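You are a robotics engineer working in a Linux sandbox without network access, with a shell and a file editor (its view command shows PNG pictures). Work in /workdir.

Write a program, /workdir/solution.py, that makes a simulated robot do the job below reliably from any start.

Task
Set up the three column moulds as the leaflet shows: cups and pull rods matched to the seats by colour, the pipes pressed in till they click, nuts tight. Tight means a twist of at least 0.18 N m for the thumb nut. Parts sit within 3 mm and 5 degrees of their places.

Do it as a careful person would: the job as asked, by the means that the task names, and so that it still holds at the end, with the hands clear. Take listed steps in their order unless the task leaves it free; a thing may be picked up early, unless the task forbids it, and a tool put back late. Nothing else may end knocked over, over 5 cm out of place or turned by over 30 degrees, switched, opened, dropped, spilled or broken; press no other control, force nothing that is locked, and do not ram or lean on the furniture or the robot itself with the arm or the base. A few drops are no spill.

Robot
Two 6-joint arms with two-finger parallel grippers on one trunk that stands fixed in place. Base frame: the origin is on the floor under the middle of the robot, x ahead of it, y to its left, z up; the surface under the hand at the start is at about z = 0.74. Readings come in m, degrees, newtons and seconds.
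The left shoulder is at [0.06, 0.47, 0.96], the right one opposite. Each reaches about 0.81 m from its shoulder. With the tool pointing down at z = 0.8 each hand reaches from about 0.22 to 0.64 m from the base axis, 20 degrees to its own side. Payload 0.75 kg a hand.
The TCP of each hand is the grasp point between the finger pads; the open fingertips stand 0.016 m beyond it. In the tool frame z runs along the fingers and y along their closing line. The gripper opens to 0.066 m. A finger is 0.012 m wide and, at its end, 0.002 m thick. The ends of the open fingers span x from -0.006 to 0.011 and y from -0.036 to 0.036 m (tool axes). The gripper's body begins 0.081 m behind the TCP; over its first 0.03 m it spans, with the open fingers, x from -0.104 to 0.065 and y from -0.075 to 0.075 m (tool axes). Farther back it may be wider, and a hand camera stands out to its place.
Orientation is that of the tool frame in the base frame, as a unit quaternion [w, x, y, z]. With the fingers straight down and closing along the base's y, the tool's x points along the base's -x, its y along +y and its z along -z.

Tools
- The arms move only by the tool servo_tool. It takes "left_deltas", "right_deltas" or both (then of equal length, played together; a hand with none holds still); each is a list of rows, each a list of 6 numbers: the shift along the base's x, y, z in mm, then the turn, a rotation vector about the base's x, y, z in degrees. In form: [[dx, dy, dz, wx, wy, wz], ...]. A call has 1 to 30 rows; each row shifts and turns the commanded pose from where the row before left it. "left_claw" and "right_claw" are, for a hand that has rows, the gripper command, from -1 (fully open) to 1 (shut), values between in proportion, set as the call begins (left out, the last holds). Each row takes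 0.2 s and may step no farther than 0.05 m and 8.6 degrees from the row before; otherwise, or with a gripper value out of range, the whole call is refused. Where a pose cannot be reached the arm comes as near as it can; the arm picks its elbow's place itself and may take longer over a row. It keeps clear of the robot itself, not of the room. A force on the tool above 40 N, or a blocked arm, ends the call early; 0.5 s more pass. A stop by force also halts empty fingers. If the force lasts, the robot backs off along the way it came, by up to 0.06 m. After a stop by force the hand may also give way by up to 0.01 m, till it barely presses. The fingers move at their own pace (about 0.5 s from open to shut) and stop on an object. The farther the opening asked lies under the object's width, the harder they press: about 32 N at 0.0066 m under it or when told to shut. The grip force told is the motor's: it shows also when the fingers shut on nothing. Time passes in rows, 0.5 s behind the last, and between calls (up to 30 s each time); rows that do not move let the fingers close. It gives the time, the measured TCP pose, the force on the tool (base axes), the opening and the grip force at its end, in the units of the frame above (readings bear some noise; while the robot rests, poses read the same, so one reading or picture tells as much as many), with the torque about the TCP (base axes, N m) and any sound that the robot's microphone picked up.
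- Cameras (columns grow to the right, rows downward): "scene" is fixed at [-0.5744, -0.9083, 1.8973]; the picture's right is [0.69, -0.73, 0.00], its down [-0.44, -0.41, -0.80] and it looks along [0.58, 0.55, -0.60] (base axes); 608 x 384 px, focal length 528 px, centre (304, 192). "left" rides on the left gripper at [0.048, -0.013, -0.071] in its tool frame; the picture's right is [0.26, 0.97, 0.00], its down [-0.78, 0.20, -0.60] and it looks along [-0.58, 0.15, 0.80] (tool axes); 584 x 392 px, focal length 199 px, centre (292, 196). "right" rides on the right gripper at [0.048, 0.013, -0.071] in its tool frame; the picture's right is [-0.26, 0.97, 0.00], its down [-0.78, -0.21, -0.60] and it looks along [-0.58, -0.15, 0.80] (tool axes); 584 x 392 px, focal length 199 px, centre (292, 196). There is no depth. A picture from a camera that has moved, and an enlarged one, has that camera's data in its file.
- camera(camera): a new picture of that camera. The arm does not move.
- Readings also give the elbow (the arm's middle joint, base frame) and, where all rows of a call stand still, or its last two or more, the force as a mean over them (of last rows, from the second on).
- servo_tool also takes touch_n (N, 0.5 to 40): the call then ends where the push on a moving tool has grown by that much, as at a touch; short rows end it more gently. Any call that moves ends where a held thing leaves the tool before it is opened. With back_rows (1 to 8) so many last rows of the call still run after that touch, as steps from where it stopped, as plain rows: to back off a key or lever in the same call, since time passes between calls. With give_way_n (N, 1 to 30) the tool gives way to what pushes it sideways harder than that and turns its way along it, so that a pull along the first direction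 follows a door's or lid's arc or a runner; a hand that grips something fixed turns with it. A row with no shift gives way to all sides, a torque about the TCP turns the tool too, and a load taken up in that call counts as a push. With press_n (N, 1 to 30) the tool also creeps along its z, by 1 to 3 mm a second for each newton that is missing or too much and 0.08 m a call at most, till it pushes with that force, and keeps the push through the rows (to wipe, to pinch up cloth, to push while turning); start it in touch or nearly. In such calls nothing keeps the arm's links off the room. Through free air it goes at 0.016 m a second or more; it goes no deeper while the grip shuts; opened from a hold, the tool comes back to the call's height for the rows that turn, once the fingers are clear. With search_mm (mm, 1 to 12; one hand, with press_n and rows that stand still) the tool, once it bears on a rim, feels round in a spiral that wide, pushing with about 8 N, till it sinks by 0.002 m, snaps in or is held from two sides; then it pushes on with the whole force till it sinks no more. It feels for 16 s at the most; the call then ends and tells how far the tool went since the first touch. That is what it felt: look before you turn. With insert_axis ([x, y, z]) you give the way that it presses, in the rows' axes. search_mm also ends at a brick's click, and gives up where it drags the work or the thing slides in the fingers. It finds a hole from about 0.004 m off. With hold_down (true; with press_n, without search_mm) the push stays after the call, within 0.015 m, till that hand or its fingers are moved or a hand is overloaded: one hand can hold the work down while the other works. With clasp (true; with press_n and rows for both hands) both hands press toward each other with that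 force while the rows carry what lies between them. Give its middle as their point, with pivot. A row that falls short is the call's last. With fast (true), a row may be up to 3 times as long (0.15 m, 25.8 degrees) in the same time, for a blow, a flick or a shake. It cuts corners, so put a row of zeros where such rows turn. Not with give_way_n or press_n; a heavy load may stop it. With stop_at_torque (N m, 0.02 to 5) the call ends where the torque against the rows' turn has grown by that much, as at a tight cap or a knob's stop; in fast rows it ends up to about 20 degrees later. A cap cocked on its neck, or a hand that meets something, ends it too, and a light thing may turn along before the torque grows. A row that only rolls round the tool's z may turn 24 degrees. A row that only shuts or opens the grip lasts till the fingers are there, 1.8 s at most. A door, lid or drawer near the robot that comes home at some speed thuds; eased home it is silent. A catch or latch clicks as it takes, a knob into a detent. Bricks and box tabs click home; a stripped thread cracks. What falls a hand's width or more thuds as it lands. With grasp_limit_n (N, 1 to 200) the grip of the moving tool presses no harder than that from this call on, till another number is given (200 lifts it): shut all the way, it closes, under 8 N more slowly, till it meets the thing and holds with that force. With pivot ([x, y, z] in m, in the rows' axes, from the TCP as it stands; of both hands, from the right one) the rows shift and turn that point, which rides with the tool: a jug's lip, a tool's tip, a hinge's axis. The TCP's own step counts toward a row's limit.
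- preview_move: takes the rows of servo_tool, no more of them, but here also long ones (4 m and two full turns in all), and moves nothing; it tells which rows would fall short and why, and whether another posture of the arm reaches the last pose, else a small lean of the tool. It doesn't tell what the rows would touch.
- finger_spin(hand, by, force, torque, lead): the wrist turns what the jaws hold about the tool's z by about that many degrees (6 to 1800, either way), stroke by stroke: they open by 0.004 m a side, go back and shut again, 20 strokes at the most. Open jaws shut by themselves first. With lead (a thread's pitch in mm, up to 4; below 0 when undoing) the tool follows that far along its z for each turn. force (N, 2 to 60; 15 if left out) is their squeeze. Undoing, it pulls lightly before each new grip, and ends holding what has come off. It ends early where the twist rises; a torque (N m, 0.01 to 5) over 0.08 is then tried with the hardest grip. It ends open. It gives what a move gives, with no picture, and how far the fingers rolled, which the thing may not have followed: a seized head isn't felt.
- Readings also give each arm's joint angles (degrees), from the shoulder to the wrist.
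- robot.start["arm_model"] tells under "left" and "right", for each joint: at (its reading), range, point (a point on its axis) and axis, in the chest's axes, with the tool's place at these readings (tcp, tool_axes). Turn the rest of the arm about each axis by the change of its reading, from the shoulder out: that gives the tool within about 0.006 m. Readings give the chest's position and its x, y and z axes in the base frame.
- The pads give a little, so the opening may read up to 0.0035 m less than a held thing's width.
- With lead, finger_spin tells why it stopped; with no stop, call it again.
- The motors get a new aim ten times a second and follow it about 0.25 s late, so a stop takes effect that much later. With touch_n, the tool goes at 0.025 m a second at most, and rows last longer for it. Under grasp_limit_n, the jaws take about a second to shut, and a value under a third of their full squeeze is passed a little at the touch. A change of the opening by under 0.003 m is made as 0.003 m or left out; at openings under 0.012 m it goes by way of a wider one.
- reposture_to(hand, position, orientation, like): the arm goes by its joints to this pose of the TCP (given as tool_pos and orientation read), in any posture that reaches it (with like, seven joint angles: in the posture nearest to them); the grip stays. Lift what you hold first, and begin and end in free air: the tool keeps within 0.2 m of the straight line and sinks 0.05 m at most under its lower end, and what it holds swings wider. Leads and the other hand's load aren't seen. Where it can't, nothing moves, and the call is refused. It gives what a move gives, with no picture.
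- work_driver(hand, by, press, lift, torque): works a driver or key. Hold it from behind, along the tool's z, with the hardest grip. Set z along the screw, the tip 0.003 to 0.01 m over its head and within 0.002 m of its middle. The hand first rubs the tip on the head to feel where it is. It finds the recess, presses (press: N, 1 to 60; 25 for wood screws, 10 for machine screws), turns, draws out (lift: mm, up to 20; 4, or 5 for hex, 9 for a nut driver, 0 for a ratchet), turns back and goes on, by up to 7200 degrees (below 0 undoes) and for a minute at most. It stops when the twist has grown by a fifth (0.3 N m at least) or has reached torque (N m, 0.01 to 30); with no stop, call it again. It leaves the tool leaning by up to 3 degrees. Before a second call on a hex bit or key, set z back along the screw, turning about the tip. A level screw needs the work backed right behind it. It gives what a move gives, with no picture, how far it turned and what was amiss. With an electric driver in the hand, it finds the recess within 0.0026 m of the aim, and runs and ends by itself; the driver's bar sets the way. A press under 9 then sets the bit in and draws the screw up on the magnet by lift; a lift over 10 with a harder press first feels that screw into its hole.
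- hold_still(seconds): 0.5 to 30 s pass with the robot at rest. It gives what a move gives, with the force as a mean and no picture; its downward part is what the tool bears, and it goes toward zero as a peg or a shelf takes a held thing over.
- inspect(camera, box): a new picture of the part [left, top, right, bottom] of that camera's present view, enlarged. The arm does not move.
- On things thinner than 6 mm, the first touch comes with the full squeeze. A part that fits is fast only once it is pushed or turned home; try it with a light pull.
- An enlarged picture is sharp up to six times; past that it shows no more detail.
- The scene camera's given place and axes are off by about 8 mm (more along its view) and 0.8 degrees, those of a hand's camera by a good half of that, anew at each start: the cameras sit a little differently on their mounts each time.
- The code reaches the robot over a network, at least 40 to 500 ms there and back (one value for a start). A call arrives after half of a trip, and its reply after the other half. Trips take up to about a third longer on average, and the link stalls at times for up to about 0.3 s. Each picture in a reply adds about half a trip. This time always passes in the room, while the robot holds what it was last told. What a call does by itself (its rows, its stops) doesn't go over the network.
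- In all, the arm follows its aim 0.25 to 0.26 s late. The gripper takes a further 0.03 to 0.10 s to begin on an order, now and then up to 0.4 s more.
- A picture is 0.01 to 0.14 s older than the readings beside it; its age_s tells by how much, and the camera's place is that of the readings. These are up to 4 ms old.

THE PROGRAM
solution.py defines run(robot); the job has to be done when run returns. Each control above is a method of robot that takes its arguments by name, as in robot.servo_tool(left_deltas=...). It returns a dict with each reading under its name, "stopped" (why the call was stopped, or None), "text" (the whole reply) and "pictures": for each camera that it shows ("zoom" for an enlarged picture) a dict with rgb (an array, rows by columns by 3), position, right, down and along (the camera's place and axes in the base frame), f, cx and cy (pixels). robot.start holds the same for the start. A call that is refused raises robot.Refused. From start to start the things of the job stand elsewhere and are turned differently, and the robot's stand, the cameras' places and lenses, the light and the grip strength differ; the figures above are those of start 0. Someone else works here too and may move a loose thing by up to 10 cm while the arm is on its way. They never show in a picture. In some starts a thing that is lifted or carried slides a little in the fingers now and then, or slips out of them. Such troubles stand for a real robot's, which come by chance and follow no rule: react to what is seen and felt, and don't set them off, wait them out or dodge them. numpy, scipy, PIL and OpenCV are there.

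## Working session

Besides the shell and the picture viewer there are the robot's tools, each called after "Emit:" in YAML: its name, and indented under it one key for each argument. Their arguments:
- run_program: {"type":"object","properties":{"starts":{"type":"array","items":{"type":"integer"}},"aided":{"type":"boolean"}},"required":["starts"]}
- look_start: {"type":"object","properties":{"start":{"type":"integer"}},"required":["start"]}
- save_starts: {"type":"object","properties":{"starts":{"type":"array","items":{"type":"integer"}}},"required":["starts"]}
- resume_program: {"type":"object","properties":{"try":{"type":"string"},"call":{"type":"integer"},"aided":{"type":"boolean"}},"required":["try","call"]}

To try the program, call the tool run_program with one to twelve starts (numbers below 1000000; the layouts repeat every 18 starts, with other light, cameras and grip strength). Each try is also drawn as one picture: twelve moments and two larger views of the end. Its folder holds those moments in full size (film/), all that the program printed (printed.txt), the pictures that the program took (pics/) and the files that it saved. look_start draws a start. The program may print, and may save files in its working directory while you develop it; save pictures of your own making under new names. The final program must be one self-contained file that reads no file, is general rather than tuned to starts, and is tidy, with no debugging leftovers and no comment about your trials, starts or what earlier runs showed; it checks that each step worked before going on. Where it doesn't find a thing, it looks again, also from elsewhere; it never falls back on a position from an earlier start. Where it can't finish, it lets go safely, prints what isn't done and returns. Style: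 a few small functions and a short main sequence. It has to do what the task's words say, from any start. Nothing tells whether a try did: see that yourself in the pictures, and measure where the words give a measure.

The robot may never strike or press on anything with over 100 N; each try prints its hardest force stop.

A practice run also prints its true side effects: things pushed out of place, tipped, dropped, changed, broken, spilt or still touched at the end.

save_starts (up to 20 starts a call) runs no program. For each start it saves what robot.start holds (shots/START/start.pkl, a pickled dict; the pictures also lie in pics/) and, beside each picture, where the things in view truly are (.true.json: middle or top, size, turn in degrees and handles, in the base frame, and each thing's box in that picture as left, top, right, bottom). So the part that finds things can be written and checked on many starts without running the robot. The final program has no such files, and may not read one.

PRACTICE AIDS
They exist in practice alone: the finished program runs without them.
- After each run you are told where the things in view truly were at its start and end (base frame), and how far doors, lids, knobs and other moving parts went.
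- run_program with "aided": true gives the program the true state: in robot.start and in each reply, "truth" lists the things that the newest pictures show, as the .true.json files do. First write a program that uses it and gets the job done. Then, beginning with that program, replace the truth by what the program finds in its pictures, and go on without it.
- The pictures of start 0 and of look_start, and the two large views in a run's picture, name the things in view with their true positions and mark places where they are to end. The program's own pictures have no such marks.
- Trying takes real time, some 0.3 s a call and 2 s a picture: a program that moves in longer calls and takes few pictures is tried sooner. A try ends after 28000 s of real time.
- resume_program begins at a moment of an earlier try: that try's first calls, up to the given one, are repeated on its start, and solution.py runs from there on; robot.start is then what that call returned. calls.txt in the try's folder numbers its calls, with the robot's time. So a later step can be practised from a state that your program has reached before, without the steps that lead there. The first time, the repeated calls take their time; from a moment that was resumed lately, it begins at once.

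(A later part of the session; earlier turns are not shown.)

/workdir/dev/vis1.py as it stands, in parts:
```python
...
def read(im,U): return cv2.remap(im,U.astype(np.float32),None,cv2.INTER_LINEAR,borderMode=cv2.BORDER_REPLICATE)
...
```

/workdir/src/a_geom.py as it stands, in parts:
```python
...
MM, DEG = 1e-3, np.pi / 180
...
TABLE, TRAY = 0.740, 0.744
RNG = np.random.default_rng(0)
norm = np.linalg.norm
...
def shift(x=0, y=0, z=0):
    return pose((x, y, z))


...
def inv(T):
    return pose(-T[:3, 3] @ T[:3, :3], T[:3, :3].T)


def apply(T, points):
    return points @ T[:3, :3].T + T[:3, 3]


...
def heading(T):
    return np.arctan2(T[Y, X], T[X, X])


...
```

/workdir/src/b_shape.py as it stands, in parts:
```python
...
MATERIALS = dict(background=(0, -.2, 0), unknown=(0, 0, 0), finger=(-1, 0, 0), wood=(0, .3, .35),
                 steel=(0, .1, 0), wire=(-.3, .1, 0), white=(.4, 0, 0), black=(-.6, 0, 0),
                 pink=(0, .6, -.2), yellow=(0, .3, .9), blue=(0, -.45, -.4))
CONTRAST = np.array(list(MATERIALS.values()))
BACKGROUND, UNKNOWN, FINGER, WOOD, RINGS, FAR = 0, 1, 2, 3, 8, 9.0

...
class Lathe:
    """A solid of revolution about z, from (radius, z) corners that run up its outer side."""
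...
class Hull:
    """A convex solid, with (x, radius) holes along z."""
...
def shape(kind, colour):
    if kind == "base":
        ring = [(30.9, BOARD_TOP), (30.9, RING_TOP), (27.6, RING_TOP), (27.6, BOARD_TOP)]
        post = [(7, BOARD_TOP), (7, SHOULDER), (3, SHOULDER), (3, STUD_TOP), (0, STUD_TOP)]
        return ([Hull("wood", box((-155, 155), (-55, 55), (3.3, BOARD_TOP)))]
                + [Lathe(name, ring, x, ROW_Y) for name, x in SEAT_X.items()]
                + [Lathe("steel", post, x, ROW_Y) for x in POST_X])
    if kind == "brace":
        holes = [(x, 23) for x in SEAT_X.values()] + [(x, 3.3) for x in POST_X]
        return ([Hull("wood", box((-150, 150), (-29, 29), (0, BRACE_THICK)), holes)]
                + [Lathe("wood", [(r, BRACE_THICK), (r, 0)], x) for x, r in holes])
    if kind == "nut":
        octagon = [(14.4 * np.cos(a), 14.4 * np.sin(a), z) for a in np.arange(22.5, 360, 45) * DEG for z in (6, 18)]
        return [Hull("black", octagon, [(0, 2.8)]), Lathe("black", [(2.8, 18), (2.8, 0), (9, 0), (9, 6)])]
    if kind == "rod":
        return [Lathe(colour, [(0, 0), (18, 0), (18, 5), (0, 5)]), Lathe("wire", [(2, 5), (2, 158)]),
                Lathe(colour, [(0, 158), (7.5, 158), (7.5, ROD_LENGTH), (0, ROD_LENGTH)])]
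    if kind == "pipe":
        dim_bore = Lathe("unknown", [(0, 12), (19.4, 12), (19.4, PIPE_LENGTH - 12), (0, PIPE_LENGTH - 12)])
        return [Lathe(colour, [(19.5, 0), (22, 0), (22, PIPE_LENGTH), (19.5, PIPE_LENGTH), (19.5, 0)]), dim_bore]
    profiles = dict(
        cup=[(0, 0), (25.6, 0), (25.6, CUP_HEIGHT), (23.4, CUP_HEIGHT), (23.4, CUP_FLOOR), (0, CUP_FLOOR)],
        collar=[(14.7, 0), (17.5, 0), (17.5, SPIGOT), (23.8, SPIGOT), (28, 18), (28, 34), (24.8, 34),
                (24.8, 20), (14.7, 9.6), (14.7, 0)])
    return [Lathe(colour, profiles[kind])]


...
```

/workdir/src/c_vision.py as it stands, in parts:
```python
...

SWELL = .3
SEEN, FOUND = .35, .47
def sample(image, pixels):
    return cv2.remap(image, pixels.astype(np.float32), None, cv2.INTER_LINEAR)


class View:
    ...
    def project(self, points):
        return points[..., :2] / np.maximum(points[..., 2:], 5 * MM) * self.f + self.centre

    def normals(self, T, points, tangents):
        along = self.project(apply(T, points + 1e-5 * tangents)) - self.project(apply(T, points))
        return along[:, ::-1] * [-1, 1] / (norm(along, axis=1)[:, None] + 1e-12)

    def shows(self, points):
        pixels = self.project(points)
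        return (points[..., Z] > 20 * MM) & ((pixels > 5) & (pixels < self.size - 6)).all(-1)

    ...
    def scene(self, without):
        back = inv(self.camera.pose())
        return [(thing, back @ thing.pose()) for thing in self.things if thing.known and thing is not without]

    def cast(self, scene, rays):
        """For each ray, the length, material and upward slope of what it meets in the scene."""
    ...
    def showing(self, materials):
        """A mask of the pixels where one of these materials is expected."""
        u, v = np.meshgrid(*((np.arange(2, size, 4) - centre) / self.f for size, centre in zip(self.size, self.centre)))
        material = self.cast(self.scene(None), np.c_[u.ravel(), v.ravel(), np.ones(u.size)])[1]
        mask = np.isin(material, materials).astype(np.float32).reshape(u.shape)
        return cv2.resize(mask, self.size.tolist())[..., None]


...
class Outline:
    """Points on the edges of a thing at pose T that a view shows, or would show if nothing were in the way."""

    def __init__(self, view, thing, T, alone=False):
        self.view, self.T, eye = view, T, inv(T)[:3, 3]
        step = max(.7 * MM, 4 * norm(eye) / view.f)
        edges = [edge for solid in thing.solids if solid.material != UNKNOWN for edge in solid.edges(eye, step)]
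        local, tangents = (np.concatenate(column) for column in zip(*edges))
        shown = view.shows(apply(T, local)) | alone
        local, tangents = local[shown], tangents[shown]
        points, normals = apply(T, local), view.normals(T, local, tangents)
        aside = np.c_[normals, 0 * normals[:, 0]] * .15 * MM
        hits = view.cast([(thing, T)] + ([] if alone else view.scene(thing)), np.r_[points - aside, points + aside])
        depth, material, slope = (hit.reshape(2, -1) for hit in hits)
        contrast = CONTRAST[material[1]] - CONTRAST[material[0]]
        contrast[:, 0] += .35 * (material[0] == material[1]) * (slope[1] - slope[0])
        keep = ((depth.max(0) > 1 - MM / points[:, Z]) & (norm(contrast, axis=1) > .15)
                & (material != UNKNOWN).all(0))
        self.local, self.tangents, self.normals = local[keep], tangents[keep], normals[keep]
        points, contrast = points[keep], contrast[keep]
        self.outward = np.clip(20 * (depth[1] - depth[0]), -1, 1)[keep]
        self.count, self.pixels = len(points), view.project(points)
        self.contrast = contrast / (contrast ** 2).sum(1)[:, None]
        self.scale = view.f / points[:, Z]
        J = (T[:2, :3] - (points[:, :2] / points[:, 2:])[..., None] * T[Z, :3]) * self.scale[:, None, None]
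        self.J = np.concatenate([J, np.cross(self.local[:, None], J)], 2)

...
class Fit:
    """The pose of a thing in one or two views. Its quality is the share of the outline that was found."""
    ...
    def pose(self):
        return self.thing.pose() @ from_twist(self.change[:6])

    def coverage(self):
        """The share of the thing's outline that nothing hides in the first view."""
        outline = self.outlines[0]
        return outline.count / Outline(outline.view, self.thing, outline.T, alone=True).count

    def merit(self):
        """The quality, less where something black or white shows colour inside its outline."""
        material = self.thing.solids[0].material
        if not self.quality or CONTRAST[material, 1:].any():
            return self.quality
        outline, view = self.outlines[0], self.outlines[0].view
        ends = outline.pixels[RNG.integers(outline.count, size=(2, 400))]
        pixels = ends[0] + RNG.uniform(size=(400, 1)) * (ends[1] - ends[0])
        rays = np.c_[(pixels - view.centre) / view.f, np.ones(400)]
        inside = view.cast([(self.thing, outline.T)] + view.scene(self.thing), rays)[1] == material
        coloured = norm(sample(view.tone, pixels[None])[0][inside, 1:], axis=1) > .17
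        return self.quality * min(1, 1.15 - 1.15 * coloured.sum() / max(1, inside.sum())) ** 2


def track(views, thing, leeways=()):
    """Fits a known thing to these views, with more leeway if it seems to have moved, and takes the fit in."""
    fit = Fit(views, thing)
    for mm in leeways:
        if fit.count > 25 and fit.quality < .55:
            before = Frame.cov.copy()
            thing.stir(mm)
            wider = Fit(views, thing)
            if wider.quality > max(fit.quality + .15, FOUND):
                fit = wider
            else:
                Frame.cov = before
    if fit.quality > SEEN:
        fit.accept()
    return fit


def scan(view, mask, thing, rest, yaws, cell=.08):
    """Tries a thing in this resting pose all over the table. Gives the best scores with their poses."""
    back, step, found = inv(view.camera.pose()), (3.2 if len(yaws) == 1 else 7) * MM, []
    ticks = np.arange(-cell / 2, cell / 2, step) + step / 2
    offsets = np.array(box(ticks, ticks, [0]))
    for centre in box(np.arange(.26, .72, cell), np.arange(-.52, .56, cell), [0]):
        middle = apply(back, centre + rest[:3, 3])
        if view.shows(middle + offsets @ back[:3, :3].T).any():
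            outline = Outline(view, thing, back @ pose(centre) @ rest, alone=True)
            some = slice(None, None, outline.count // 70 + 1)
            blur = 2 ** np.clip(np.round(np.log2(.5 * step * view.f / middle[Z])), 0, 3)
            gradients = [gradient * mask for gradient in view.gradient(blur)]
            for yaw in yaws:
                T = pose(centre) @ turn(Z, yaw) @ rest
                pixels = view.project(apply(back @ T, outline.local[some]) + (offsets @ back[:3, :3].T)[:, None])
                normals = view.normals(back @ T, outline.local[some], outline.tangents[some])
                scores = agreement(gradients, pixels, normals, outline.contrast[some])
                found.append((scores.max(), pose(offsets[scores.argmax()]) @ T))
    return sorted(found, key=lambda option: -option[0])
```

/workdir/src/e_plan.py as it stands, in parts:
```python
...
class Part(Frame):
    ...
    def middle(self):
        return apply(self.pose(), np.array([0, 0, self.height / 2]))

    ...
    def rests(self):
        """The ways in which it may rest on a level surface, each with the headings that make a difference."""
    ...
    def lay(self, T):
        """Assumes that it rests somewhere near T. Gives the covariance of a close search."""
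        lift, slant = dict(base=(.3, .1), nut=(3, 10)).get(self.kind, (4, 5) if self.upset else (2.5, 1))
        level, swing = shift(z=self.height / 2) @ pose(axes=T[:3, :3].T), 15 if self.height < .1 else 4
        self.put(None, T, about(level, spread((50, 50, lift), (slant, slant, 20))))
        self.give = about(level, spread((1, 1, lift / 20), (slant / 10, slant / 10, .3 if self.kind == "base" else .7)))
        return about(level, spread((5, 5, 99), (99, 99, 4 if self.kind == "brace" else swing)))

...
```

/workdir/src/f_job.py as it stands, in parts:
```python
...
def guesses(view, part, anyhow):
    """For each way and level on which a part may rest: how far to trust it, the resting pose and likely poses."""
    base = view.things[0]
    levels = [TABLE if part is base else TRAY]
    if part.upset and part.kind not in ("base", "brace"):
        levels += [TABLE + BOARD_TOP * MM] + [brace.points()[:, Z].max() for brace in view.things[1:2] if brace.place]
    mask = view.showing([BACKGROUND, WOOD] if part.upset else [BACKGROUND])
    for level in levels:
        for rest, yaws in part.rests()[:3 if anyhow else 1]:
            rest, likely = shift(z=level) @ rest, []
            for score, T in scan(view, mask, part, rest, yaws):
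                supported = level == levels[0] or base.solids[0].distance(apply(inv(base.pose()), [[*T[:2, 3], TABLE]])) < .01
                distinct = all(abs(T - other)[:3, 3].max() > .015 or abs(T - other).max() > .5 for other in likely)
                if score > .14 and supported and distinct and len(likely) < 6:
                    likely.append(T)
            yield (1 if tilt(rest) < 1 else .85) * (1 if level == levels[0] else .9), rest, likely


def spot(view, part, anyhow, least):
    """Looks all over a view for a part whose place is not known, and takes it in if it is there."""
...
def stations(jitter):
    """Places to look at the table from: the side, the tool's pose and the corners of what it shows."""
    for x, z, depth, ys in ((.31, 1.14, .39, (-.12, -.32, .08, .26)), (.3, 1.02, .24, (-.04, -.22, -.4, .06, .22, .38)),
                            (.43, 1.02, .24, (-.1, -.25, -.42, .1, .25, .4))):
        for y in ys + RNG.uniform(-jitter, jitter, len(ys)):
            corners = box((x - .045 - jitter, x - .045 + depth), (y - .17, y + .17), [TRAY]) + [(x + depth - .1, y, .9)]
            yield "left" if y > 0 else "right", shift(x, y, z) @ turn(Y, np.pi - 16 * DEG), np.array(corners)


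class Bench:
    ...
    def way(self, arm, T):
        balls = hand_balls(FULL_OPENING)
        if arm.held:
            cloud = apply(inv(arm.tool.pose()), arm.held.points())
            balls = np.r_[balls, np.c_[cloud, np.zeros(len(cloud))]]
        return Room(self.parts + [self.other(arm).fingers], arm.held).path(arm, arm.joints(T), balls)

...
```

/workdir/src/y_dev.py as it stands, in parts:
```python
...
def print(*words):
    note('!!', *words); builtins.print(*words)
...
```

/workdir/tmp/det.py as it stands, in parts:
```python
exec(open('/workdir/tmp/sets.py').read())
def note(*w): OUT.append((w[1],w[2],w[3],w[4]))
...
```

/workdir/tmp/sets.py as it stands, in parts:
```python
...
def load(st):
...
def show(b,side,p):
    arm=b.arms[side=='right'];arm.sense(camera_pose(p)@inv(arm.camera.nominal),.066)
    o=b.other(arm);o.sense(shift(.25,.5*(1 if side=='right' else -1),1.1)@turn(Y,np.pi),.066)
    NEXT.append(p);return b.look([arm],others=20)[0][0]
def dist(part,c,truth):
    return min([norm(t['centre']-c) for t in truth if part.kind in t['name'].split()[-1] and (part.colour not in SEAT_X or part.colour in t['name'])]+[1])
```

```bash
cd /workdir; python3 - <<'EOF'
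s=open('src/c_vision.py').read()
a=s.index('    def merit(self):'); b=s.index('def track(')
s=s[:a]+'''    def merit(self):
        """The quality, less where the inside of the outline does not have the thing's colour."""
        material = self.thing.solids[0].material
        if not self.quality or material == WOOD:
            return self.quality
        outline, view, own = self.outlines[0], self.outlines[0].view, CONTRAST[material, 1:]
        ends = outline.pixels[RNG.integers(outline.count, size=(2, 600))]
        pixels = ends[0] + RNG.uniform(size=(600, 1)) * (ends[1] - ends[0])
        rays = np.c_[(pixels - view.centre) / view.f, np.ones(600)]
        inside = view.cast([(self.thing, outline.T)] + view.scene(self.thing), rays)[1] == material
        hues = sample(view.tone, pixels[None])[0][inside, 1:]
        if own.any():
            share = 2.5 * (hues @ own / norm(own) > np.maximum(.2, .8 * norm(hues, axis=1))).sum()
        else:
            share = 1.15 * (norm(hues, axis=1) < .17).sum()
        self.share = share / max(1, len(hues))  # dev
        return self.quality * min(1, share / len(hues) if len(hues) else 1) ** 2


'''+s[b:]
open('src/c_vision.py','w').write(s)
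EOF
./build y_dev.py; cat > tmp/det2.py <<'EOF'
# best true / best false merit per part name over the first four views; found parts are taken in as in a run
exec(open('/workdir/tmp/sets.py').read())
def note(*w): pass
_m=Fit.merit
def merit(self):
    m=_m(self)
    if self.quality:
        p=self.thing;c=self.coverage();d=dist(p,apply(self.pose(),[0,0,p.height/2]),truth)
        if not any(t.known and t.name==p.name and norm(t.middle()-apply(self.pose(),[0,0,p.height/2]))<.022 for t in b.parts):
            REC.append((p,d<.028,m*c,self.quality,c,getattr(self,'share',1),VI))
    return m
Fit.merit=merit
for st in map(int,sys.argv[1:]):
    b,views,truth=load(st);REC=[];t0=time.time()
    for VI,(side,p) in enumerate(views[:6]):
        view=show(b,side,p);lost=[p for p in b.parts if not p.known]
        for part in lost:
            if (b.base.known or part is b.base) and not [t for t in lost[:lost.index(part)] if t.name==part.name and not t.known]: spot(view,part,False,FOUND)
    out=[]
    for p in b.parts:
        tr=max([r[2:] for r in REC if r[0] is p and r[1]]+[(0,0,0,0,0)]);fa=max([r[2:] for r in REC if r[0] is p and not r[1]]+[(0,0,0,0,0)])
        if tr[0]<.52: out.append('%s%s T%.2f(q%.2f c%.2f s%.2f v%d)'%('' if p.known else 'MISS ',p.name,*tr))
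        if fa[0]>.42: out.append('%s FALSE%.2f(q%.2f c%.2f s%.2f v%d)'%(p.name,*fa))
    print(st,min(6,len(views)),'; '.join(out if b.base.known else out[:2]),'%.0fs'%(time.time()-t0))
EOF
cat > tmp/dt <<'EOF'
#!/bin/bash
cd /workdir; ./build y_dev.py; (timeout 570 python3 tmp/det2.py 0 1 3 5 8 13 18 19 20 2>&1 | cut -c1-350 | head -30 > tmp/o1 & timeout 570 python3 tmp/det2.py 21 22 23 24 25 26 27 28 30 2>&1 | cut -c1-350 | head -30 > tmp/o2; wait; cat tmp/o1 tmp/o2)
EOF
chmod +x tmp/dt; tmp/dt
```

```text
0 3 MISS pipe T0.42(q0.68 c0.62 s1.15 v2); MISS pipe T0.00(q0.00 c0.00 s0.00 v0); pink rod T0.48(q0.66 c0.73 s2.50 v0) 22s
1 2 pipe T0.50(q0.72 c0.69 s1.09 v0); MISS pipe T0.34(q0.77 c0.44 s1.15 v0); MISS pipe T0.00(q0.00 c0.00 s0.00 v0); blue rod T0.51(q0.71 c0.72 s2.50 v0) 19s
3 6 base T0.00(q0.00 c0.00 s0.00 v0); base FALSE0.65(q0.80 c0.82 s1.00 v0); collar T0.52(q0.72 c0.82 s0.94 v0) 23s
5 4  22s
8 6 pink rod T0.47(q0.71 c0.67 s2.50 v0); MISS nut T0.22(q0.35 c0.88 s0.84 v4) 30s
13 5 base T0.00(q0.00 c0.00 s0.00 v0); base FALSE0.67(q0.67 c1.00 s1.00 v0) 34s
18 4 pink cup T0.49(q0.76 c0.65 s2.47 v0); MISS pipe T0.00(q0.00 c0.00 s0.00 v0) 30s
19 4  23s
20 4 pipe T0.52(q0.71 c0.73 s1.12 v2); pink rod T0.48(q0.77 c0.63 s2.50 v1) 22s
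21 4 brace FALSE0.46(q0.57 c0.81 s1.00 v0); pink rod T0.47(q0.69 c0.68 s2.50 v1) 28s
22 4 MISS pink rod T0.35(q0.51 c0.69 s2.50 v1); blue rod T0.00(q0.00 c0.00 s0.00 v0); blue rod FALSE0.72(q0.72 c1.00 s2.22 v1); MISS nut T0.00(q0.00 c0.00 s0.00 v0); nut FALSE0.45(q0.49 c0.98 s0.97 v1) 30s
23 4 MISS brace T0.00(q0.00 c0.00 s0.00 v0); MISS pink rod T0.00(q0.00 c0.00 s0.00 v0); MISS yellow rod T0.00(q0.00 c0.00 s0.00 v0); MISS blue rod T0.00(q0.00 c0.00 s0.00 v0); MISS nut T0.00(q0.00 c0.00 s0.00 v0); MISS nut T0.00(q0.00 c0.00 s0.00 v0) 35s
24 4 base T0.00(q0.00 c0.00 s0.00 v0); base FALSE0.60(q0.75 c0.80 s1.00 v0); pipe T0.49(q0.59 c0.83 s1.11 v2); pipe T0.51(q0.72 c0.71 s1.13 v3); MISS pink rod T0.25(q0.57 c0.43 s2.49 v1); MISS blue rod T0.38(q0.65 c0.59 s2.49 v1) 32s
25 4 brace FALSE0.44(q0.58 c0.75 s1.00 v0); MISS pipe T0.00(q0.00 c0.00 s0.00 v0) 28s
26 4 base T0.52(q0.80 c0.65 s1.00 v0); pink rod T0.48(q0.71 c0.67 s2.50 v0); MISS nut T0.00(q0.00 c0.00 s0.00 v0) 33s
27 4 collar T0.51(q0.70 c1.00 s0.85 v2); pink rod T0.49(q0.73 c0.67 s2.43 v1) 29s
28 4 MISS base T0.00(q0.00 c0.00 s0.00 v0); MISS brace T0.00(q0.00 c0.00 s0.00 v0) 20s
30 4 brace FALSE0.49(q0.61 c0.81 s1.00 v0); MISS pipe T0.00(q0.00 c0.00 s0.00 v0); nut FALSE0.43(q0.50 c0.87 s1.03 v0) 22s
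```

```bash
cd /workdir; cat > tmp/vd.py <<'EOF'
exec(open('/workdir/tmp/sets.py').read())
ims=[]
for a in sys.argv[1:]:
    st,i=map(int,a.split(':'));b,views,truth=load(st);side,p=views[i];ims.append(cv2.resize(np.ascontiguousarray(p['rgb'][...,::-1]),(584,392)))
c=2 if len(ims) in (2,4) else min(3,len(ims))
while len(ims)%c: ims.append(ims[0]*0)
cv2.imwrite('/workdir/tmp/a.png',np.vstack([np.hstack(ims[i:i+c]) for i in range(0,len(ims),c)]))
EOF
python3 tmp/vd.py 28:0 23:1 8:4 24:1 18:3 30:3
```

```text
(no output)
```

View /workdir/tmp/a.png

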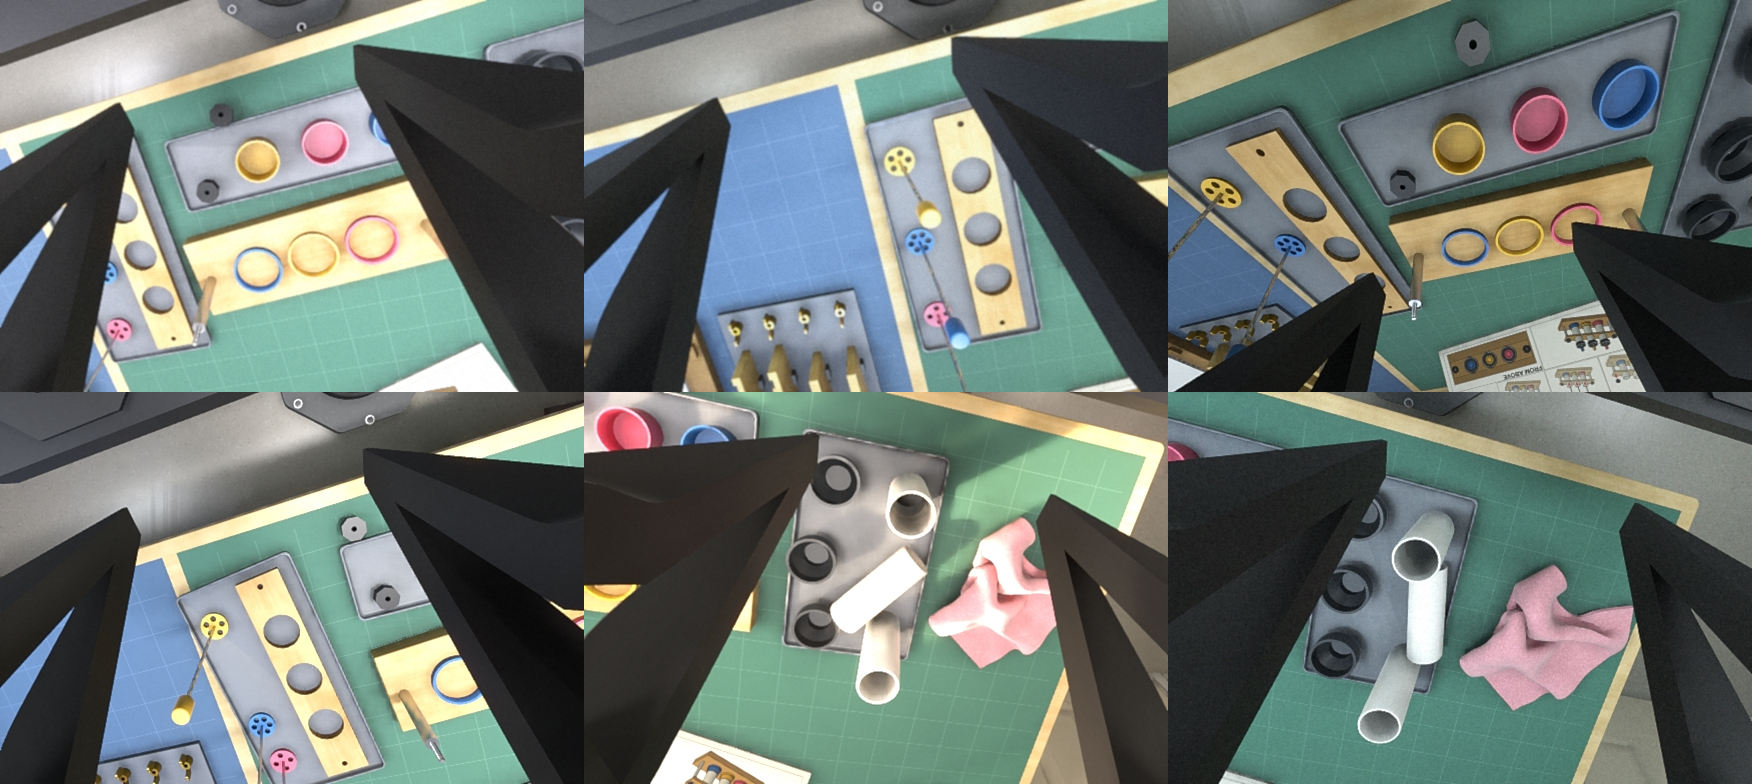

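```bash
cd /workdir; cat > tmp/db.py <<'EOF'
exec(open('/workdir/tmp/sets.py').read())
for a in sys.argv[1:]:
    st,i=map(int,a.split(':'));b,views,truth=load(st);view=show(b,*views[i]);part=b.base
    t=[t for t in truth if 'mould base' in t['name']][0];print(a,'true',t['centre'],t['yaw'])
    for trust,rest,likely in guesses(view,part,False):
        S=scan(view,view.showing([0]),part,rest,part.rests()[0][1])
        for T in likely:
            sc=[s for s,U in S if np.allclose(U,T)][0]
            f=Fit([view],part,part.lay(T));print('   %.2f'%sc,T[:2,3],round(heading(T)/DEG),'q %.2f'%f.quality,f.quality and 'c %.2f'%f.coverage(),f.pose()[:3,3],round(heading(f.pose())/DEG))
EOF
python3 tmp/db.py 28:0 23:0 3:0 13:0 2>&1 | head -40
```

```text
28:0 true [0.5, -0.124, 0.803] -87.0
   0.16 [ 0.52 -0.22] 100 q 0.19 c 1.00 [ 0.52 -0.21  0.74] 97
   0.16 [ 0.36 -0.12] 35 q 0.06 c 1.00 [ 0.37 -0.12  0.74] 34
   0.15 [ 0.36 -0.11] -160 q 0.04 c 0.98 [ 0.34 -0.11  0.74] -156
   0.14 [ 0.5  -0.08] -80 q 0.25 c 0.80 [ 0.5  -0.08  0.74] -83
23:0 true [0.522, 0.052, 0.803] -95.0
   0.15 [0.54 0.05] -95 q 0.60 c 0.51 [0.54 0.05 0.75] -95
   0.15 [ 0.49 -0.22] 0 q 0.15 c 0.95 [ 0.49 -0.23  0.73] 1
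   0.14 [ 0.53 -0.03] -95 q 0.20 c 0.70 [ 0.53 -0.02  0.75] -94
3:0 true [0.523, -0.119, 0.803] -84.0
   0.18 [ 0.51 -0.27] -140 q 0.10 c 1.00 [ 0.5  -0.27  0.75] -145
   0.18 [ 0.54 -0.11] -85 q 0.79 c 0.82 [ 0.55 -0.1   0.76] -86
   0.17 [ 0.42 -0.33] -5 q 0.14 c 0.99 [ 0.42 -0.33  0.74] -4
   0.17 [ 0.55 -0.04] -85 q 0.33 c 0.71 [ 0.54 -0.04  0.76] -86
   0.16 [ 0.53 -0.11] 90 q 0.46 c 0.84 [ 0.54 -0.1   0.76] 94
   0.16 [ 0.56 -0.24] 95 q 0.20 c 0.86 [ 0.57 -0.24  0.75] 98
13:0 true [0.457, -0.046, 0.803] -88.0
   0.28 [ 0.45 -0.01] -85 q 0.67 c 1.00 [ 0.45 -0.01  0.75] -85
   0.22 [0.45 0.02] -85 q 0.68 c 1.00 [ 0.45 -0.01  0.75] -85
   0.19 [0.45 0.08] -85 q 0.21 c 0.89 [0.45 0.08 0.75] -86
   0.19 [ 0.47 -0.01] 90 q 0.34 c 1.00 [ 0.46 -0.01  0.75] 95
   0.17 [ 0.5  -0.24] 105 q 0.05 c 0.90 [ 0.49 -0.24  0.74] 104
   0.17 [ 0.52 -0.27] 165 q 0.09 c 1.00 [ 0.51 -0.27  0.72] 171
```

```bash
cd /workdir; python3 - <<'EOF'
def sub(f,a,b,n=1):
    s=open(f).read(); assert a in s,(f,a); open(f,'w').write(s.replace(a,b,n))
C='src/c_vision.py'
sub(C,'''    """Points on the edges of a thing at pose T that a view shows, or would show if nothing were in the way."""

    def __init__(self, view, thing, T, alone=False):''','''    """Points on the edges of a thing at pose T that a view shows, or would show if nothing were in the way.
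    Details finer than `grain` are left out."""

    def __init__(self, view, thing, T, alone=False, grain=.3 * MM):''')
sub(C,'aside = np.c_[normals, 0 * normals[:, 0]] * .15 * MM','aside = np.c_[normals, 0 * normals[:, 0]] * grain / 2')
sub(C,'back @ pose(centre) @ rest, alone=True)','back @ pose(centre) @ rest, alone=True, grain=step * GRAIN)')
sub(C,'SWELL = .3','SWELL, GRAIN = .3, 1.2')
sub('src/b_shape.py','black=(-.6, 0, 0),','black=(-.6, 0, 0), glossy=(-.35, 0, 0),')
sub('src/b_shape.py','[Hull("black", octagon, [(0, 2.8)]), Lathe("black",','[Hull("glossy", octagon, [(0, 2.8)]), Lathe("glossy",')
sub('src/b_shape.py','RINGS, FAR = 0, 1, 2, 3, 8, 9.0','RINGS, FAR = 0, 1, 2, 3, 9, 9.0')
EOF
./build y_dev.py; python3 tmp/db.py 28:0 23:0 3:0 13:0 2>&1 | head -40; sed -i 's/d<.028/d<(.045 if p.kind in ("base","brace") else .035)/' tmp/det2.py; tmp/dt
```

```text
28:0 true [0.5, -0.124, 0.803] -87.0
   0.22 [ 0.5  -0.11] -85 q 0.64 c 0.85 [ 0.5  -0.11  0.74] -83
   0.15 [ 0.22 -0.18] -85 q 0.12 c 0.73 [ 0.22 -0.17  0.73] -86
   0.15 [ 0.52 -0.25] 95 q 0.15 c 0.86 [ 0.52 -0.25  0.74] 92
   0.15 [ 0.22 -0.16] -85 q 0.13 c 0.72 [ 0.22 -0.17  0.73] -86
   0.14 [ 0.22 -0.24] -85 q 0.11 c 0.83 [ 0.22 -0.24  0.73] -86
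23:0 true [0.522, 0.052, 0.803] -95.0
   0.17 [ 0.23 -0.11] 90 q 0.13 c 0.59 [ 0.23 -0.11  0.74] 90
   0.16 [0.54 0.05] -95 q 0.60 c 0.51 [0.54 0.05 0.75] -95
   0.16 [ 0.23 -0.12] -90 q 0.12 c 0.63 [ 0.23 -0.12  0.74] -90
   0.15 [ 0.23 -0.17] -90 q 0.11 c 0.74 [ 0.23 -0.17  0.74] -90
3:0 true [0.523, -0.119, 0.803] -84.0
   0.25 [ 0.55 -0.11] -85 q 0.79 c 0.82 [ 0.55 -0.1   0.76] -86
   0.20 [ 0.41 -0.35] -5 q 0.15 c 0.89 [ 0.42 -0.35  0.74] -3
   0.18 [ 0.47 -0.35] -5 q 0.15 c 0.94 [ 0.47 -0.35  0.75] -3
   0.17 [ 0.56 -0.09] 90 q 0.48 c 0.82 [ 0.55 -0.1   0.76] 94
   0.17 [ 0.45 -0.36] 40 q 0.09 c 1.00 [ 0.44 -0.36  0.74] 43
   0.17 [ 0.57 -0.24] 100 q 0.19 c 0.91 [ 0.58 -0.24  0.75] 104
13:0 true [0.457, -0.046, 0.803] -88.0
   0.32 [ 0.45 -0.01] -85 q 0.67 c 1.00 [ 0.45 -0.01  0.75] -85
   0.28 [0.45 0.01] -85 q 0.68 c 1.00 [ 0.45 -0.01  0.75] -85
   0.20 [ 0.45 -0.01] 100 q 0.35 c 1.00 [ 0.46 -0.01  0.75] 95
   0.20 [0.45 0.09] -85 q 0.22 c 0.88 [0.45 0.08 0.75] -86
   0.19 [ 0.45 -0.09] 90 q 0.24 c 1.00 [ 0.46 -0.09  0.74] 94
   0.18 [ 0.53 -0.3 ] -5 q 0.13 c 0.98 [ 0.54 -0.29  0.75] -1
0 3 MISS pipe T0.42(q0.66 c0.64 s1.15 v2); MISS pipe T0.00(q0.00 c0.00 s0.00 v0); pink rod T0.48(q0.66 c0.73 s2.50 v0) 26s
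1 2 pipe T0.50(q0.72 c0.69 s1.09 v0); MISS pipe T0.35(q0.80 c0.44 s1.15 v0); MISS pipe T0.00(q0.00 c0.00 s0.00 v0); blue rod T0.51(q0.71 c0.72 s2.50 v0) 21s
3 6  21s
5 4  24s
8 6 pink rod T0.47(q0.71 c0.67 s2.49 v0); MISS nut T0.00(q0.00 c0.00 s0.00 v0) 22s
13 5  29s
18 4 pink cup T0.49(q0.76 c0.65 s2.47 v0); MISS pipe T0.00(q0.00 c0.00 s0.00 v0) 27s
19 4  21s
20 4 pipe T0.52(q0.71 c0.73 s1.12 v2); pink rod T0.49(q0.78 c0.63 s2.50 v1) 19s
21 4 brace FALSE0.46(q0.57 c0.81 s1.00 v0); MISS pink rod T0.47(q0.68 c0.68 s2.49 v1) 22s
22 4 MISS pink rod T0.35(q0.51 c0.69 s2.50 v1); blue rod T0.00(q0.00 c0.00 s0.00 v0); blue rod FALSE0.73(q0.73 c1.00 s2.34 v1); MISS nut T0.00(q0.00 c0.00 s0.00 v0) 25s
23 4 MISS brace T0.00(q0.00 c0.00 s0.00 v0); MISS pipe T0.00(q0.00 c0.00 s0.00 v0); MISS pink rod T0.00(q0.00 c0.00 s0.00 v0); MISS yellow rod T0.00(q0.00 c0.00 s0.00 v0); MISS blue rod T0.00(q0.00 c0.00 s0.00 v0); MISS nut T0.00(q0.00 c0.00 s0.00 v0); MISS nut T0.00(q0.00 c0.00 s0.00 v0) 38s
24 4 pipe T0.49(q0.59 c0.83 s1.14 v2); pipe T0.51(q0.72 c0.71 s1.14 v3); MISS pink rod T0.25(q0.57 c0.43 s2.49 v1); MISS blue rod T0.37(q0.63 c0.59 s2.50 v1) 31s
25 4 brace FALSE0.44(q0.58 c0.75 s1.00 v0); MISS pipe T0.00(q0.00 c0.00 s0.00 v0) 27s
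26 4 base T0.51(q0.79 c0.65 s1.00 v0); pink rod T0.48(q0.71 c0.67 s2.50 v0); MISS nut T0.00(q0.00 c0.00 s0.00 v0) 25s
27 4 collar T0.51(q0.74 c1.00 s0.83 v2); pink rod T0.49(q0.73 c0.67 s2.48 v1) 20s
28 4 brace FALSE0.43(q0.48 c0.89 s1.00 v0); MISS pipe T0.00(q0.00 c0.00 s0.00 v0); pink rod T0.49(q0.67 c0.72 s2.49 v1) 21s
30 4 brace FALSE0.49(q0.61 c0.81 s1.00 v0); MISS pipe T0.00(q0.00 c0.00 s0.00 v0) 20s
```

```bash
cd /workdir; python3 - <<'EOF'
def sub(f,a,b,n=1):
    s=open(f).read(); assert a in s,(f,a); open(f,'w').write(s.replace(a,b,n))
sub('src/c_vision.py','(3.2 if len(yaws) == 1 else 7) * MM, []','(3.2 if len(yaws) == 1 else 13 if thing.kind == "base" else 7) * MM, []')
sub('src/f_job.py','(-.12, -.32, .08, .26)','(-.07, -.31, .1, .27)')
EOF
./build y_dev.py; python3 tmp/db.py 28:0 23:0 3:0 13:0 2>&1 | awk '/true/{n=0} n++<3'; cat > tmp/dn.py <<'EOF'
exec(open('/workdir/tmp/sets.py').read())
def note(*w): pass
for st,n in ((8,7),(22,4),(26,4)):
  b,views,truth=load(st)
  for i in range(n):
    view=show(b,*views[i])
    for p in b.parts[:-2]:
        if not p.known and i<2 and p.kind in('base','cup','brace'): spot(view,p,False,FOUND)
    for t in truth:
        if 'nut' in t['name']:
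            part=b.nuts[0];tb=[t for t in truth if 'mould base' in t['name']][0]
            c=np.array(t['centre'])-tb['centre']+b.base.middle()
            if not view.shows(apply(inv(view.camera.pose()),c)):continue
            S=scan(view,view.showing([0]),part,shift(z=TRAY),[0]);k=[k for k,(s,T) in enumerate(S) if norm(T[:2,3]-c[:2])<.025]
            T=shift(*c[:2],TRAY);f=Fit([view],part,part.lay(S[k[0]][1] if k else T))
            u=view.project(apply(inv(view.camera.pose()),apply(f.pose() if f.quality else T,np.array([[.008,0,.018],[-.008,0,.018],[.025,0,0],[-.025,0,0]]))))
            print(st,i,t['centre'],'rank',k[:1],k and '%.2f'%S[k[0]][0],'top %.2f'%S[0][0],'q %.2f m %.2f'%(f.quality,f.merit()),f.quality and 'c %.2f'%f.coverage(),*sample(view.tone,u[None])[0])
EOF
python3 tmp/dn.py 2>&1 | cut -c1-200 | head -40
```

```text
28:0 true [0.5, -0.124, 0.803] -87.0
   0.21 [ 0.51 -0.16] -85 q 0.23 c 1.00 [ 0.51 -0.17  0.74] -83
   0.21 [ 0.52 -0.23] -80 q 0.25 c 0.87 [ 0.52 -0.25  0.74] -83
23:0 true [0.522, 0.052, 0.803] -95.0
   0.19 [ 0.53 -0.37] 0 q 0.16 c 0.56 [ 0.53 -0.36  0.74] 0
   0.19 [ 0.55 -0.37] 0 q 0.15 c 0.58 [ 0.54 -0.36  0.74] 0
3:0 true [0.523, -0.119, 0.803] -84.0
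   0.33 [ 0.55 -0.1 ] 95 q 0.49 c 0.82 [ 0.55 -0.1   0.76] 94
   0.32 [ 0.55 -0.1 ] -85 q 0.80 c 0.82 [ 0.55 -0.1   0.76] -86
13:0 true [0.457, -0.046, 0.803] -88.0
   0.43 [ 0.45 -0.01] 90 q 0.35 c 1.00 [ 0.46 -0.01  0.75] 95
   0.39 [0.45 0.01] -85 q 0.67 c 1.00 [ 0.45 -0.01  0.75] -85
8 0 [0.393, -0.128, 0.753] rank [0] 0.62 top 0.62 q 0.77 m 0.77 c 1.00 [ 4.47 -0.05 -0.04] [ 4.52 -0.06 -0.03] [ 4.08 -0.12 -0.05] [ 4.9  -0.07 -0.05]
8 1 [0.393, -0.128, 0.753] rank [0] 0.71 top 0.71 q 0.92 m 0.92 c 1.00 [ 4.5  -0.05 -0.03] [ 4.49 -0.05 -0.02] [ 4.16 -0.08 -0.06] [ 4.84 -0.07 -0.06]
8 2 [0.393, -0.128, 0.753] rank [0] 0.64 top 0.64 q 0.93 m 0.93 c 1.00 [ 4.46 -0.02 -0.05] [ 4.45 -0.02 -0.05] [ 4.42 -0.06 -0.05] [ 4.98 -0.04 -0.04]
8 4 [0.296, -0.022, 0.749] rank [19] 0.20 top 0.72 q 0.48 m 0.41 c 1.00 [ 4.66 -0.05 -0.02] [ 4.69 -0.05 -0.02] [ 3.85 -0.21  0.01] [0. 0. 0.]
8 4 [0.393, -0.128, 0.753] rank [0] 0.72 top 0.72 q 0.83 m 0.83 c 1.00 [ 4.47 -0.06 -0.08] [ 4.49 -0.08 -0.06] [ 4.34 -0.08 -0.07] [ 4.94 -0.08 -0.05]
8 5 [0.393, -0.128, 0.753] rank [0] 0.77 top 0.77 q 0.80 m 0.80 c 1.00 [ 4.5  -0.06 -0.03] [ 4.55 -0.05 -0.03] [ 4.16 -0.07 -0.05] [ 4.97 -0.07 -0.05]
22 0 [0.294, -0.113, 0.749] rank [19] 0.15 top 0.73 q 0.44 m 0.44 c 1.00 [ 5.09 -0.    0.  ] [ 4.99  0.01 -0.01] [ 4.68 -0.22  0.07] [ 5.44 -0.02  0.18]
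22 0 [0.393, -0.178, 0.753] rank [0] 0.73 top 0.73 q 0.95 m 0.95 c 1.00 [ 4.82  0.   -0.01] [ 4.81  0.01 -0.  ] [ 4.67 -0.01 -0.04] [ 5.37 -0.   -0.02]
22 1 [0.294, -0.113, 0.749] rank [] [] top 0.47 q 0.00 m 0.00 0.0 [3.78 0.03 0.02] [ 5.03  0.01 -0.  ] [3.72 0.02 0.02] [ 5.25 -0.12  0.13]
22 1 [0.393, -0.178, 0.753] rank [] [] top 0.47 q 0.00 m 0.00 0.0 [ 4.1   0.01 -0.01] [ 4.13  0.04 -0.02] [ 4.94 -0.02 -0.  ] [ 4.11  0.01 -0.02]
22 2 [0.294, -0.113, 0.749] rank [] [] top 0.46 q 0.00 m 0.00 0.0 [3.79 0.04 0.06] [3.81 0.07 0.1 ] [3.85 0.03 0.03] [ 5.53 -0.01  0.09]
22 2 [0.393, -0.178, 0.753] rank [47] 0.00 top 0.46 q 0.00 m 0.00 0.0 [4.   0.05 0.03] [4.01 0.05 0.05] [4.03 0.05 0.06] [4.   0.06 0.03]
26 0 [0.296, -0.022, 0.749] rank [14] 0.18 top 0.54 q 0.33 m 0.05 c 1.00 [4.85 0.05 0.01] [ 4.48 -0.23  0.15] [4.95 0.06 0.02] [ 4.56 -0.26  0.18]
26 0 [0.393, -0.128, 0.753] rank [0] 0.54 top 0.54 q 0.88 m 0.88 c 1.00 [4.4  0.07 0.03] [4.46 0.08 0.02] [4.13 0.06 0.04] [4.91 0.06 0.01]
26 1 [0.296, -0.022, 0.749] rank [39] 0.00 top 0.52 q 0.00 m 0.00 0.0 [4.45 0.09 0.03] [4.51 0.09 0.03] [3.95 0.08 0.  ] [ 4.74 -0.23  0.19]
26 1 [0.393, -0.128, 0.753] rank [] [] top 0.52 q 0.00 m 0.00 0.0 [3.88 0.1  0.04] [ 3.99  0.05 -0.03] [3.8  0.1  0.08] [ 3.99  0.04 -0.06]
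26 2 [0.296, -0.022, 0.749] rank [20] 0.19 top 0.37 q 0.00 m 0.00 0.0 [ 3.92 -0.02  0.04] [3.97 0.   0.05] [ 3.91 -0.02  0.03] [ 3.96 -0.    0.08]
26 2 [0.393, -0.128, 0.753] rank [] [] top 0.37 q 0.00 m 0.00 0.0 [3.89 0.01 0.03] [3.88 0.02 0.02] [3.84 0.03 0.05] [3.87 0.03 0.03]
26 3 [0.296, -0.022, 0.749] rank [] [] top 0.36 q 0.00 m 0.00 0.0 [ 4.39  0.   -0.01] [ 4.45 -0.01  0.  ] [ 4.71 -0.05 -0.03] [ 4.64 -0.3   0.15]
```

```bash
cd /workdir; python3 - <<'EOF'
def sub(f,a,b,n=1):
    s=open(f).read(); assert a in s,(f,a); open(f,'w').write(s.replace(a,b,n))
sub('src/b_shape.py','glossy=(-.35, 0, 0),','glossy=(-.18, .1, -.17),')
sub('src/c_vision.py','if own.any():','if norm(own) > .3:')
sub('src/c_vision.py','13 if thing.kind == "base"','9 if thing.kind == "base"')
EOF
./build y_dev.py; python3 tmp/db.py 28:0 23:0 3:0 13:0 2>&1 | awk '/true/{n=0} n++<4';python3 tmp/dn.py 2>&1 | cut -c1-200 | grep -v "q 0.00"| head -40
```

```text
28:0 true [0.5, -0.124, 0.803] -87.0
   0.22 [ 0.5  -0.11] -85 q 0.65 c 0.85 [ 0.5  -0.11  0.74] -83
   0.21 [ 0.51 -0.18] 100 q 0.19 c 1.00 [ 0.51 -0.17  0.75] 97
   0.21 [ 0.5 -0.1] 95 q 0.32 c 0.85 [ 0.51 -0.11  0.74] 97
23:0 true [0.522, 0.052, 0.803] -95.0
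   0.17 [ 0.5  -0.23] 0 q 0.14 c 0.93 [ 0.5  -0.23  0.74] 1
   0.16 [ 0.23 -0.16] -90 q 0.10 c 0.74 [ 0.23 -0.16  0.74] -90
   0.15 [ 0.55 -0.37] 0 q 0.14 c 0.58 [ 0.54 -0.36  0.73] 0
3:0 true [0.523, -0.119, 0.803] -84.0
   0.24 [ 0.55 -0.11] -85 q 0.79 c 0.82 [ 0.55 -0.1   0.76] -86
   0.20 [ 0.42 -0.35] -5 q 0.15 c 0.90 [ 0.42 -0.35  0.74] -4
   0.19 [ 0.57 -0.11] -95 q 0.79 c 0.82 [ 0.55 -0.1   0.76] -86
13:0 true [0.457, -0.046, 0.803] -88.0
   0.41 [ 0.46 -0.01] -85 q 0.67 c 1.00 [ 0.45 -0.01  0.75] -85
   0.38 [ 0.46 -0.  ] 95 q 0.36 c 1.00 [ 0.46 -0.01  0.75] 95
   0.33 [ 0.46 -0.09] 90 q 0.22 c 1.00 [ 0.46 -0.1   0.75] 94
8 0 [0.393, -0.128, 0.753] rank [0] 0.52 top 0.52 q 0.71 m 0.71 c 1.00 [ 4.48 -0.05 -0.04] [ 4.53 -0.06 -0.03] [ 4.2  -0.12 -0.05] [ 4.9  -0.06 -0.05]
8 1 [0.393, -0.128, 0.753] rank [0] 0.60 top 0.60 q 0.84 m 0.84 c 1.00 [ 4.5  -0.06 -0.03] [ 4.49 -0.05 -0.02] [ 4.13 -0.09 -0.06] [ 4.84 -0.07 -0.06]
8 2 [0.393, -0.128, 0.753] rank [0] 0.52 top 0.52 q 0.80 m 0.80 c 1.00 [ 4.45 -0.02 -0.06] [ 4.45 -0.02 -0.04] [ 4.55 -0.05 -0.04] [ 5.   -0.03 -0.04]
8 4 [0.296, -0.022, 0.749] rank [4] 0.26 top 0.63 q 0.62 m 0.58 c 1.00 [ 4.67 -0.05 -0.02] [ 4.69 -0.05 -0.02] [ 3.76 -0.24  0.01] [0. 0. 0.]
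8 4 [0.393, -0.128, 0.753] rank [0] 0.63 top 0.63 q 0.81 m 0.81 c 1.00 [ 4.47 -0.06 -0.08] [ 4.49 -0.08 -0.06] [ 4.35 -0.09 -0.06] [ 4.94 -0.07 -0.05]
8 5 [0.393, -0.128, 0.753] rank [0] 0.65 top 0.65 q 0.77 m 0.77 c 1.00 [ 4.49 -0.06 -0.02] [ 4.55 -0.06 -0.03] [ 4.11 -0.08 -0.05] [ 4.96 -0.07 -0.05]
22 0 [0.294, -0.113, 0.749] rank [12] 0.17 top 0.60 q 0.66 m 0.66 c 1.00 [ 5.09 -0.    0.  ] [ 4.99  0.01 -0.01] [ 4.69 -0.23  0.07] [ 5.46 -0.02  0.19]
22 0 [0.393, -0.178, 0.753] rank [0] 0.60 top 0.60 q 0.94 m 0.94 c 1.00 [ 4.82  0.   -0.01] [ 4.81  0.01 -0.  ] [ 4.64 -0.01 -0.04] [ 5.37 -0.   -0.02]
26 0 [0.296, -0.022, 0.749] rank [] [] top 0.49 q 0.64 m 0.52 c 0.36 [4.36 0.08 0.02] [3.97 0.06 0.07] [4.79 0.02 0.01] [4.04 0.06 0.05]
26 0 [0.393, -0.128, 0.753] rank [0] 0.49 top 0.49 q 0.84 m 0.84 c 1.00 [4.4  0.08 0.05] [4.43 0.09 0.02] [4.18 0.06 0.03] [4.95 0.04 0.03]
```

```bash
cd /workdir; python3 - <<'EOF'
def sub(f,a,b,n=1):
    s=open(f).read(); assert a in s,(f,a); open(f,'w').write(s.replace(a,b,n))
sub('src/c_vision.py','(3.2 if len(yaws) == 1 else 9 if thing.kind == "base" else 7)','(3.2 if len(yaws) == 1 else 7)')
sub('src/f_job.py','if score > .14 and supported and distinct and len(likely) < 6:','if score > .12 and supported and distinct and len(likely) < (16 if part.kind in ("base", "nut") else 6):')
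EOF
tmp/dt
```

```text
0 3 MISS pipe T0.42(q0.68 c0.62 s1.15 v2); MISS pipe T0.00(q0.00 c0.00 s0.00 v0); pink rod T0.48(q0.66 c0.73 s2.50 v0) 19s
1 2 pipe T0.50(q0.72 c0.69 s1.09 v0); MISS pipe T0.34(q0.77 c0.44 s1.15 v0); MISS pipe T0.00(q0.00 c0.00 s0.00 v0); blue rod T0.51(q0.71 c0.72 s2.50 v0) 16s
3 6  19s
5 4  22s
8 6 pink rod T0.48(q0.71 c0.67 s2.50 v0) 22s
13 5 nut T0.49(q0.49 c1.00 s1.15 v0) 19s
18 4 pink cup T0.49(q0.76 c0.65 s2.45 v0); MISS pipe T0.00(q0.00 c0.00 s0.00 v0) 21s
19 4  27s
20 4 pipe T0.52(q0.71 c0.73 s1.11 v2); pink rod T0.48(q0.77 c0.63 s2.50 v1) 25s
21 4 brace FALSE0.46(q0.57 c0.81 s1.00 v0); MISS pink rod T0.47(q0.68 c0.68 s2.47 v1) 25s
22 4 MISS pink rod T0.35(q0.51 c0.69 s2.50 v1); blue rod T0.00(q0.00 c0.00 s0.00 v0); blue rod FALSE0.72(q0.72 c1.00 s2.27 v1) 23s
23 4 MISS brace T0.00(q0.00 c0.00 s0.00 v0); MISS pink rod T0.00(q0.00 c0.00 s0.00 v0); MISS yellow rod T0.00(q0.00 c0.00 s0.00 v0); MISS blue rod T0.00(q0.00 c0.00 s0.00 v0); MISS nut T0.00(q0.00 c0.00 s0.00 v0); MISS nut T0.00(q0.00 c0.00 s0.00 v0) 32s
24 4 pipe T0.49(q0.59 c0.83 s1.13 v2); pipe T0.51(q0.72 c0.71 s1.13 v3); MISS pink rod T0.25(q0.57 c0.43 s2.50 v1); MISS blue rod T0.37(q0.63 c0.59 s2.48 v1) 27s
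25 4 brace FALSE0.44(q0.58 c0.75 s1.00 v0); MISS pipe T0.00(q0.00 c0.00 s0.00 v0) 27s
26 4 base T0.51(q0.79 c0.65 s1.00 v0); pink rod T0.48(q0.71 c0.67 s2.50 v0); MISS nut T0.39(q0.45 c0.88 s1.00 v0) 23s
27 4 pink rod T0.49(q0.74 c0.67 s2.44 v1) 23s
28 4 brace FALSE0.43(q0.48 c0.89 s1.00 v0); MISS pipe T0.00(q0.00 c0.00 s0.00 v0); pink rod T0.49(q0.67 c0.72 s2.43 v1) 24s
30 4 brace FALSE0.49(q0.61 c0.81 s1.00 v0); MISS pipe T0.11(q0.44 c0.62 s0.65 v2) 29s
```

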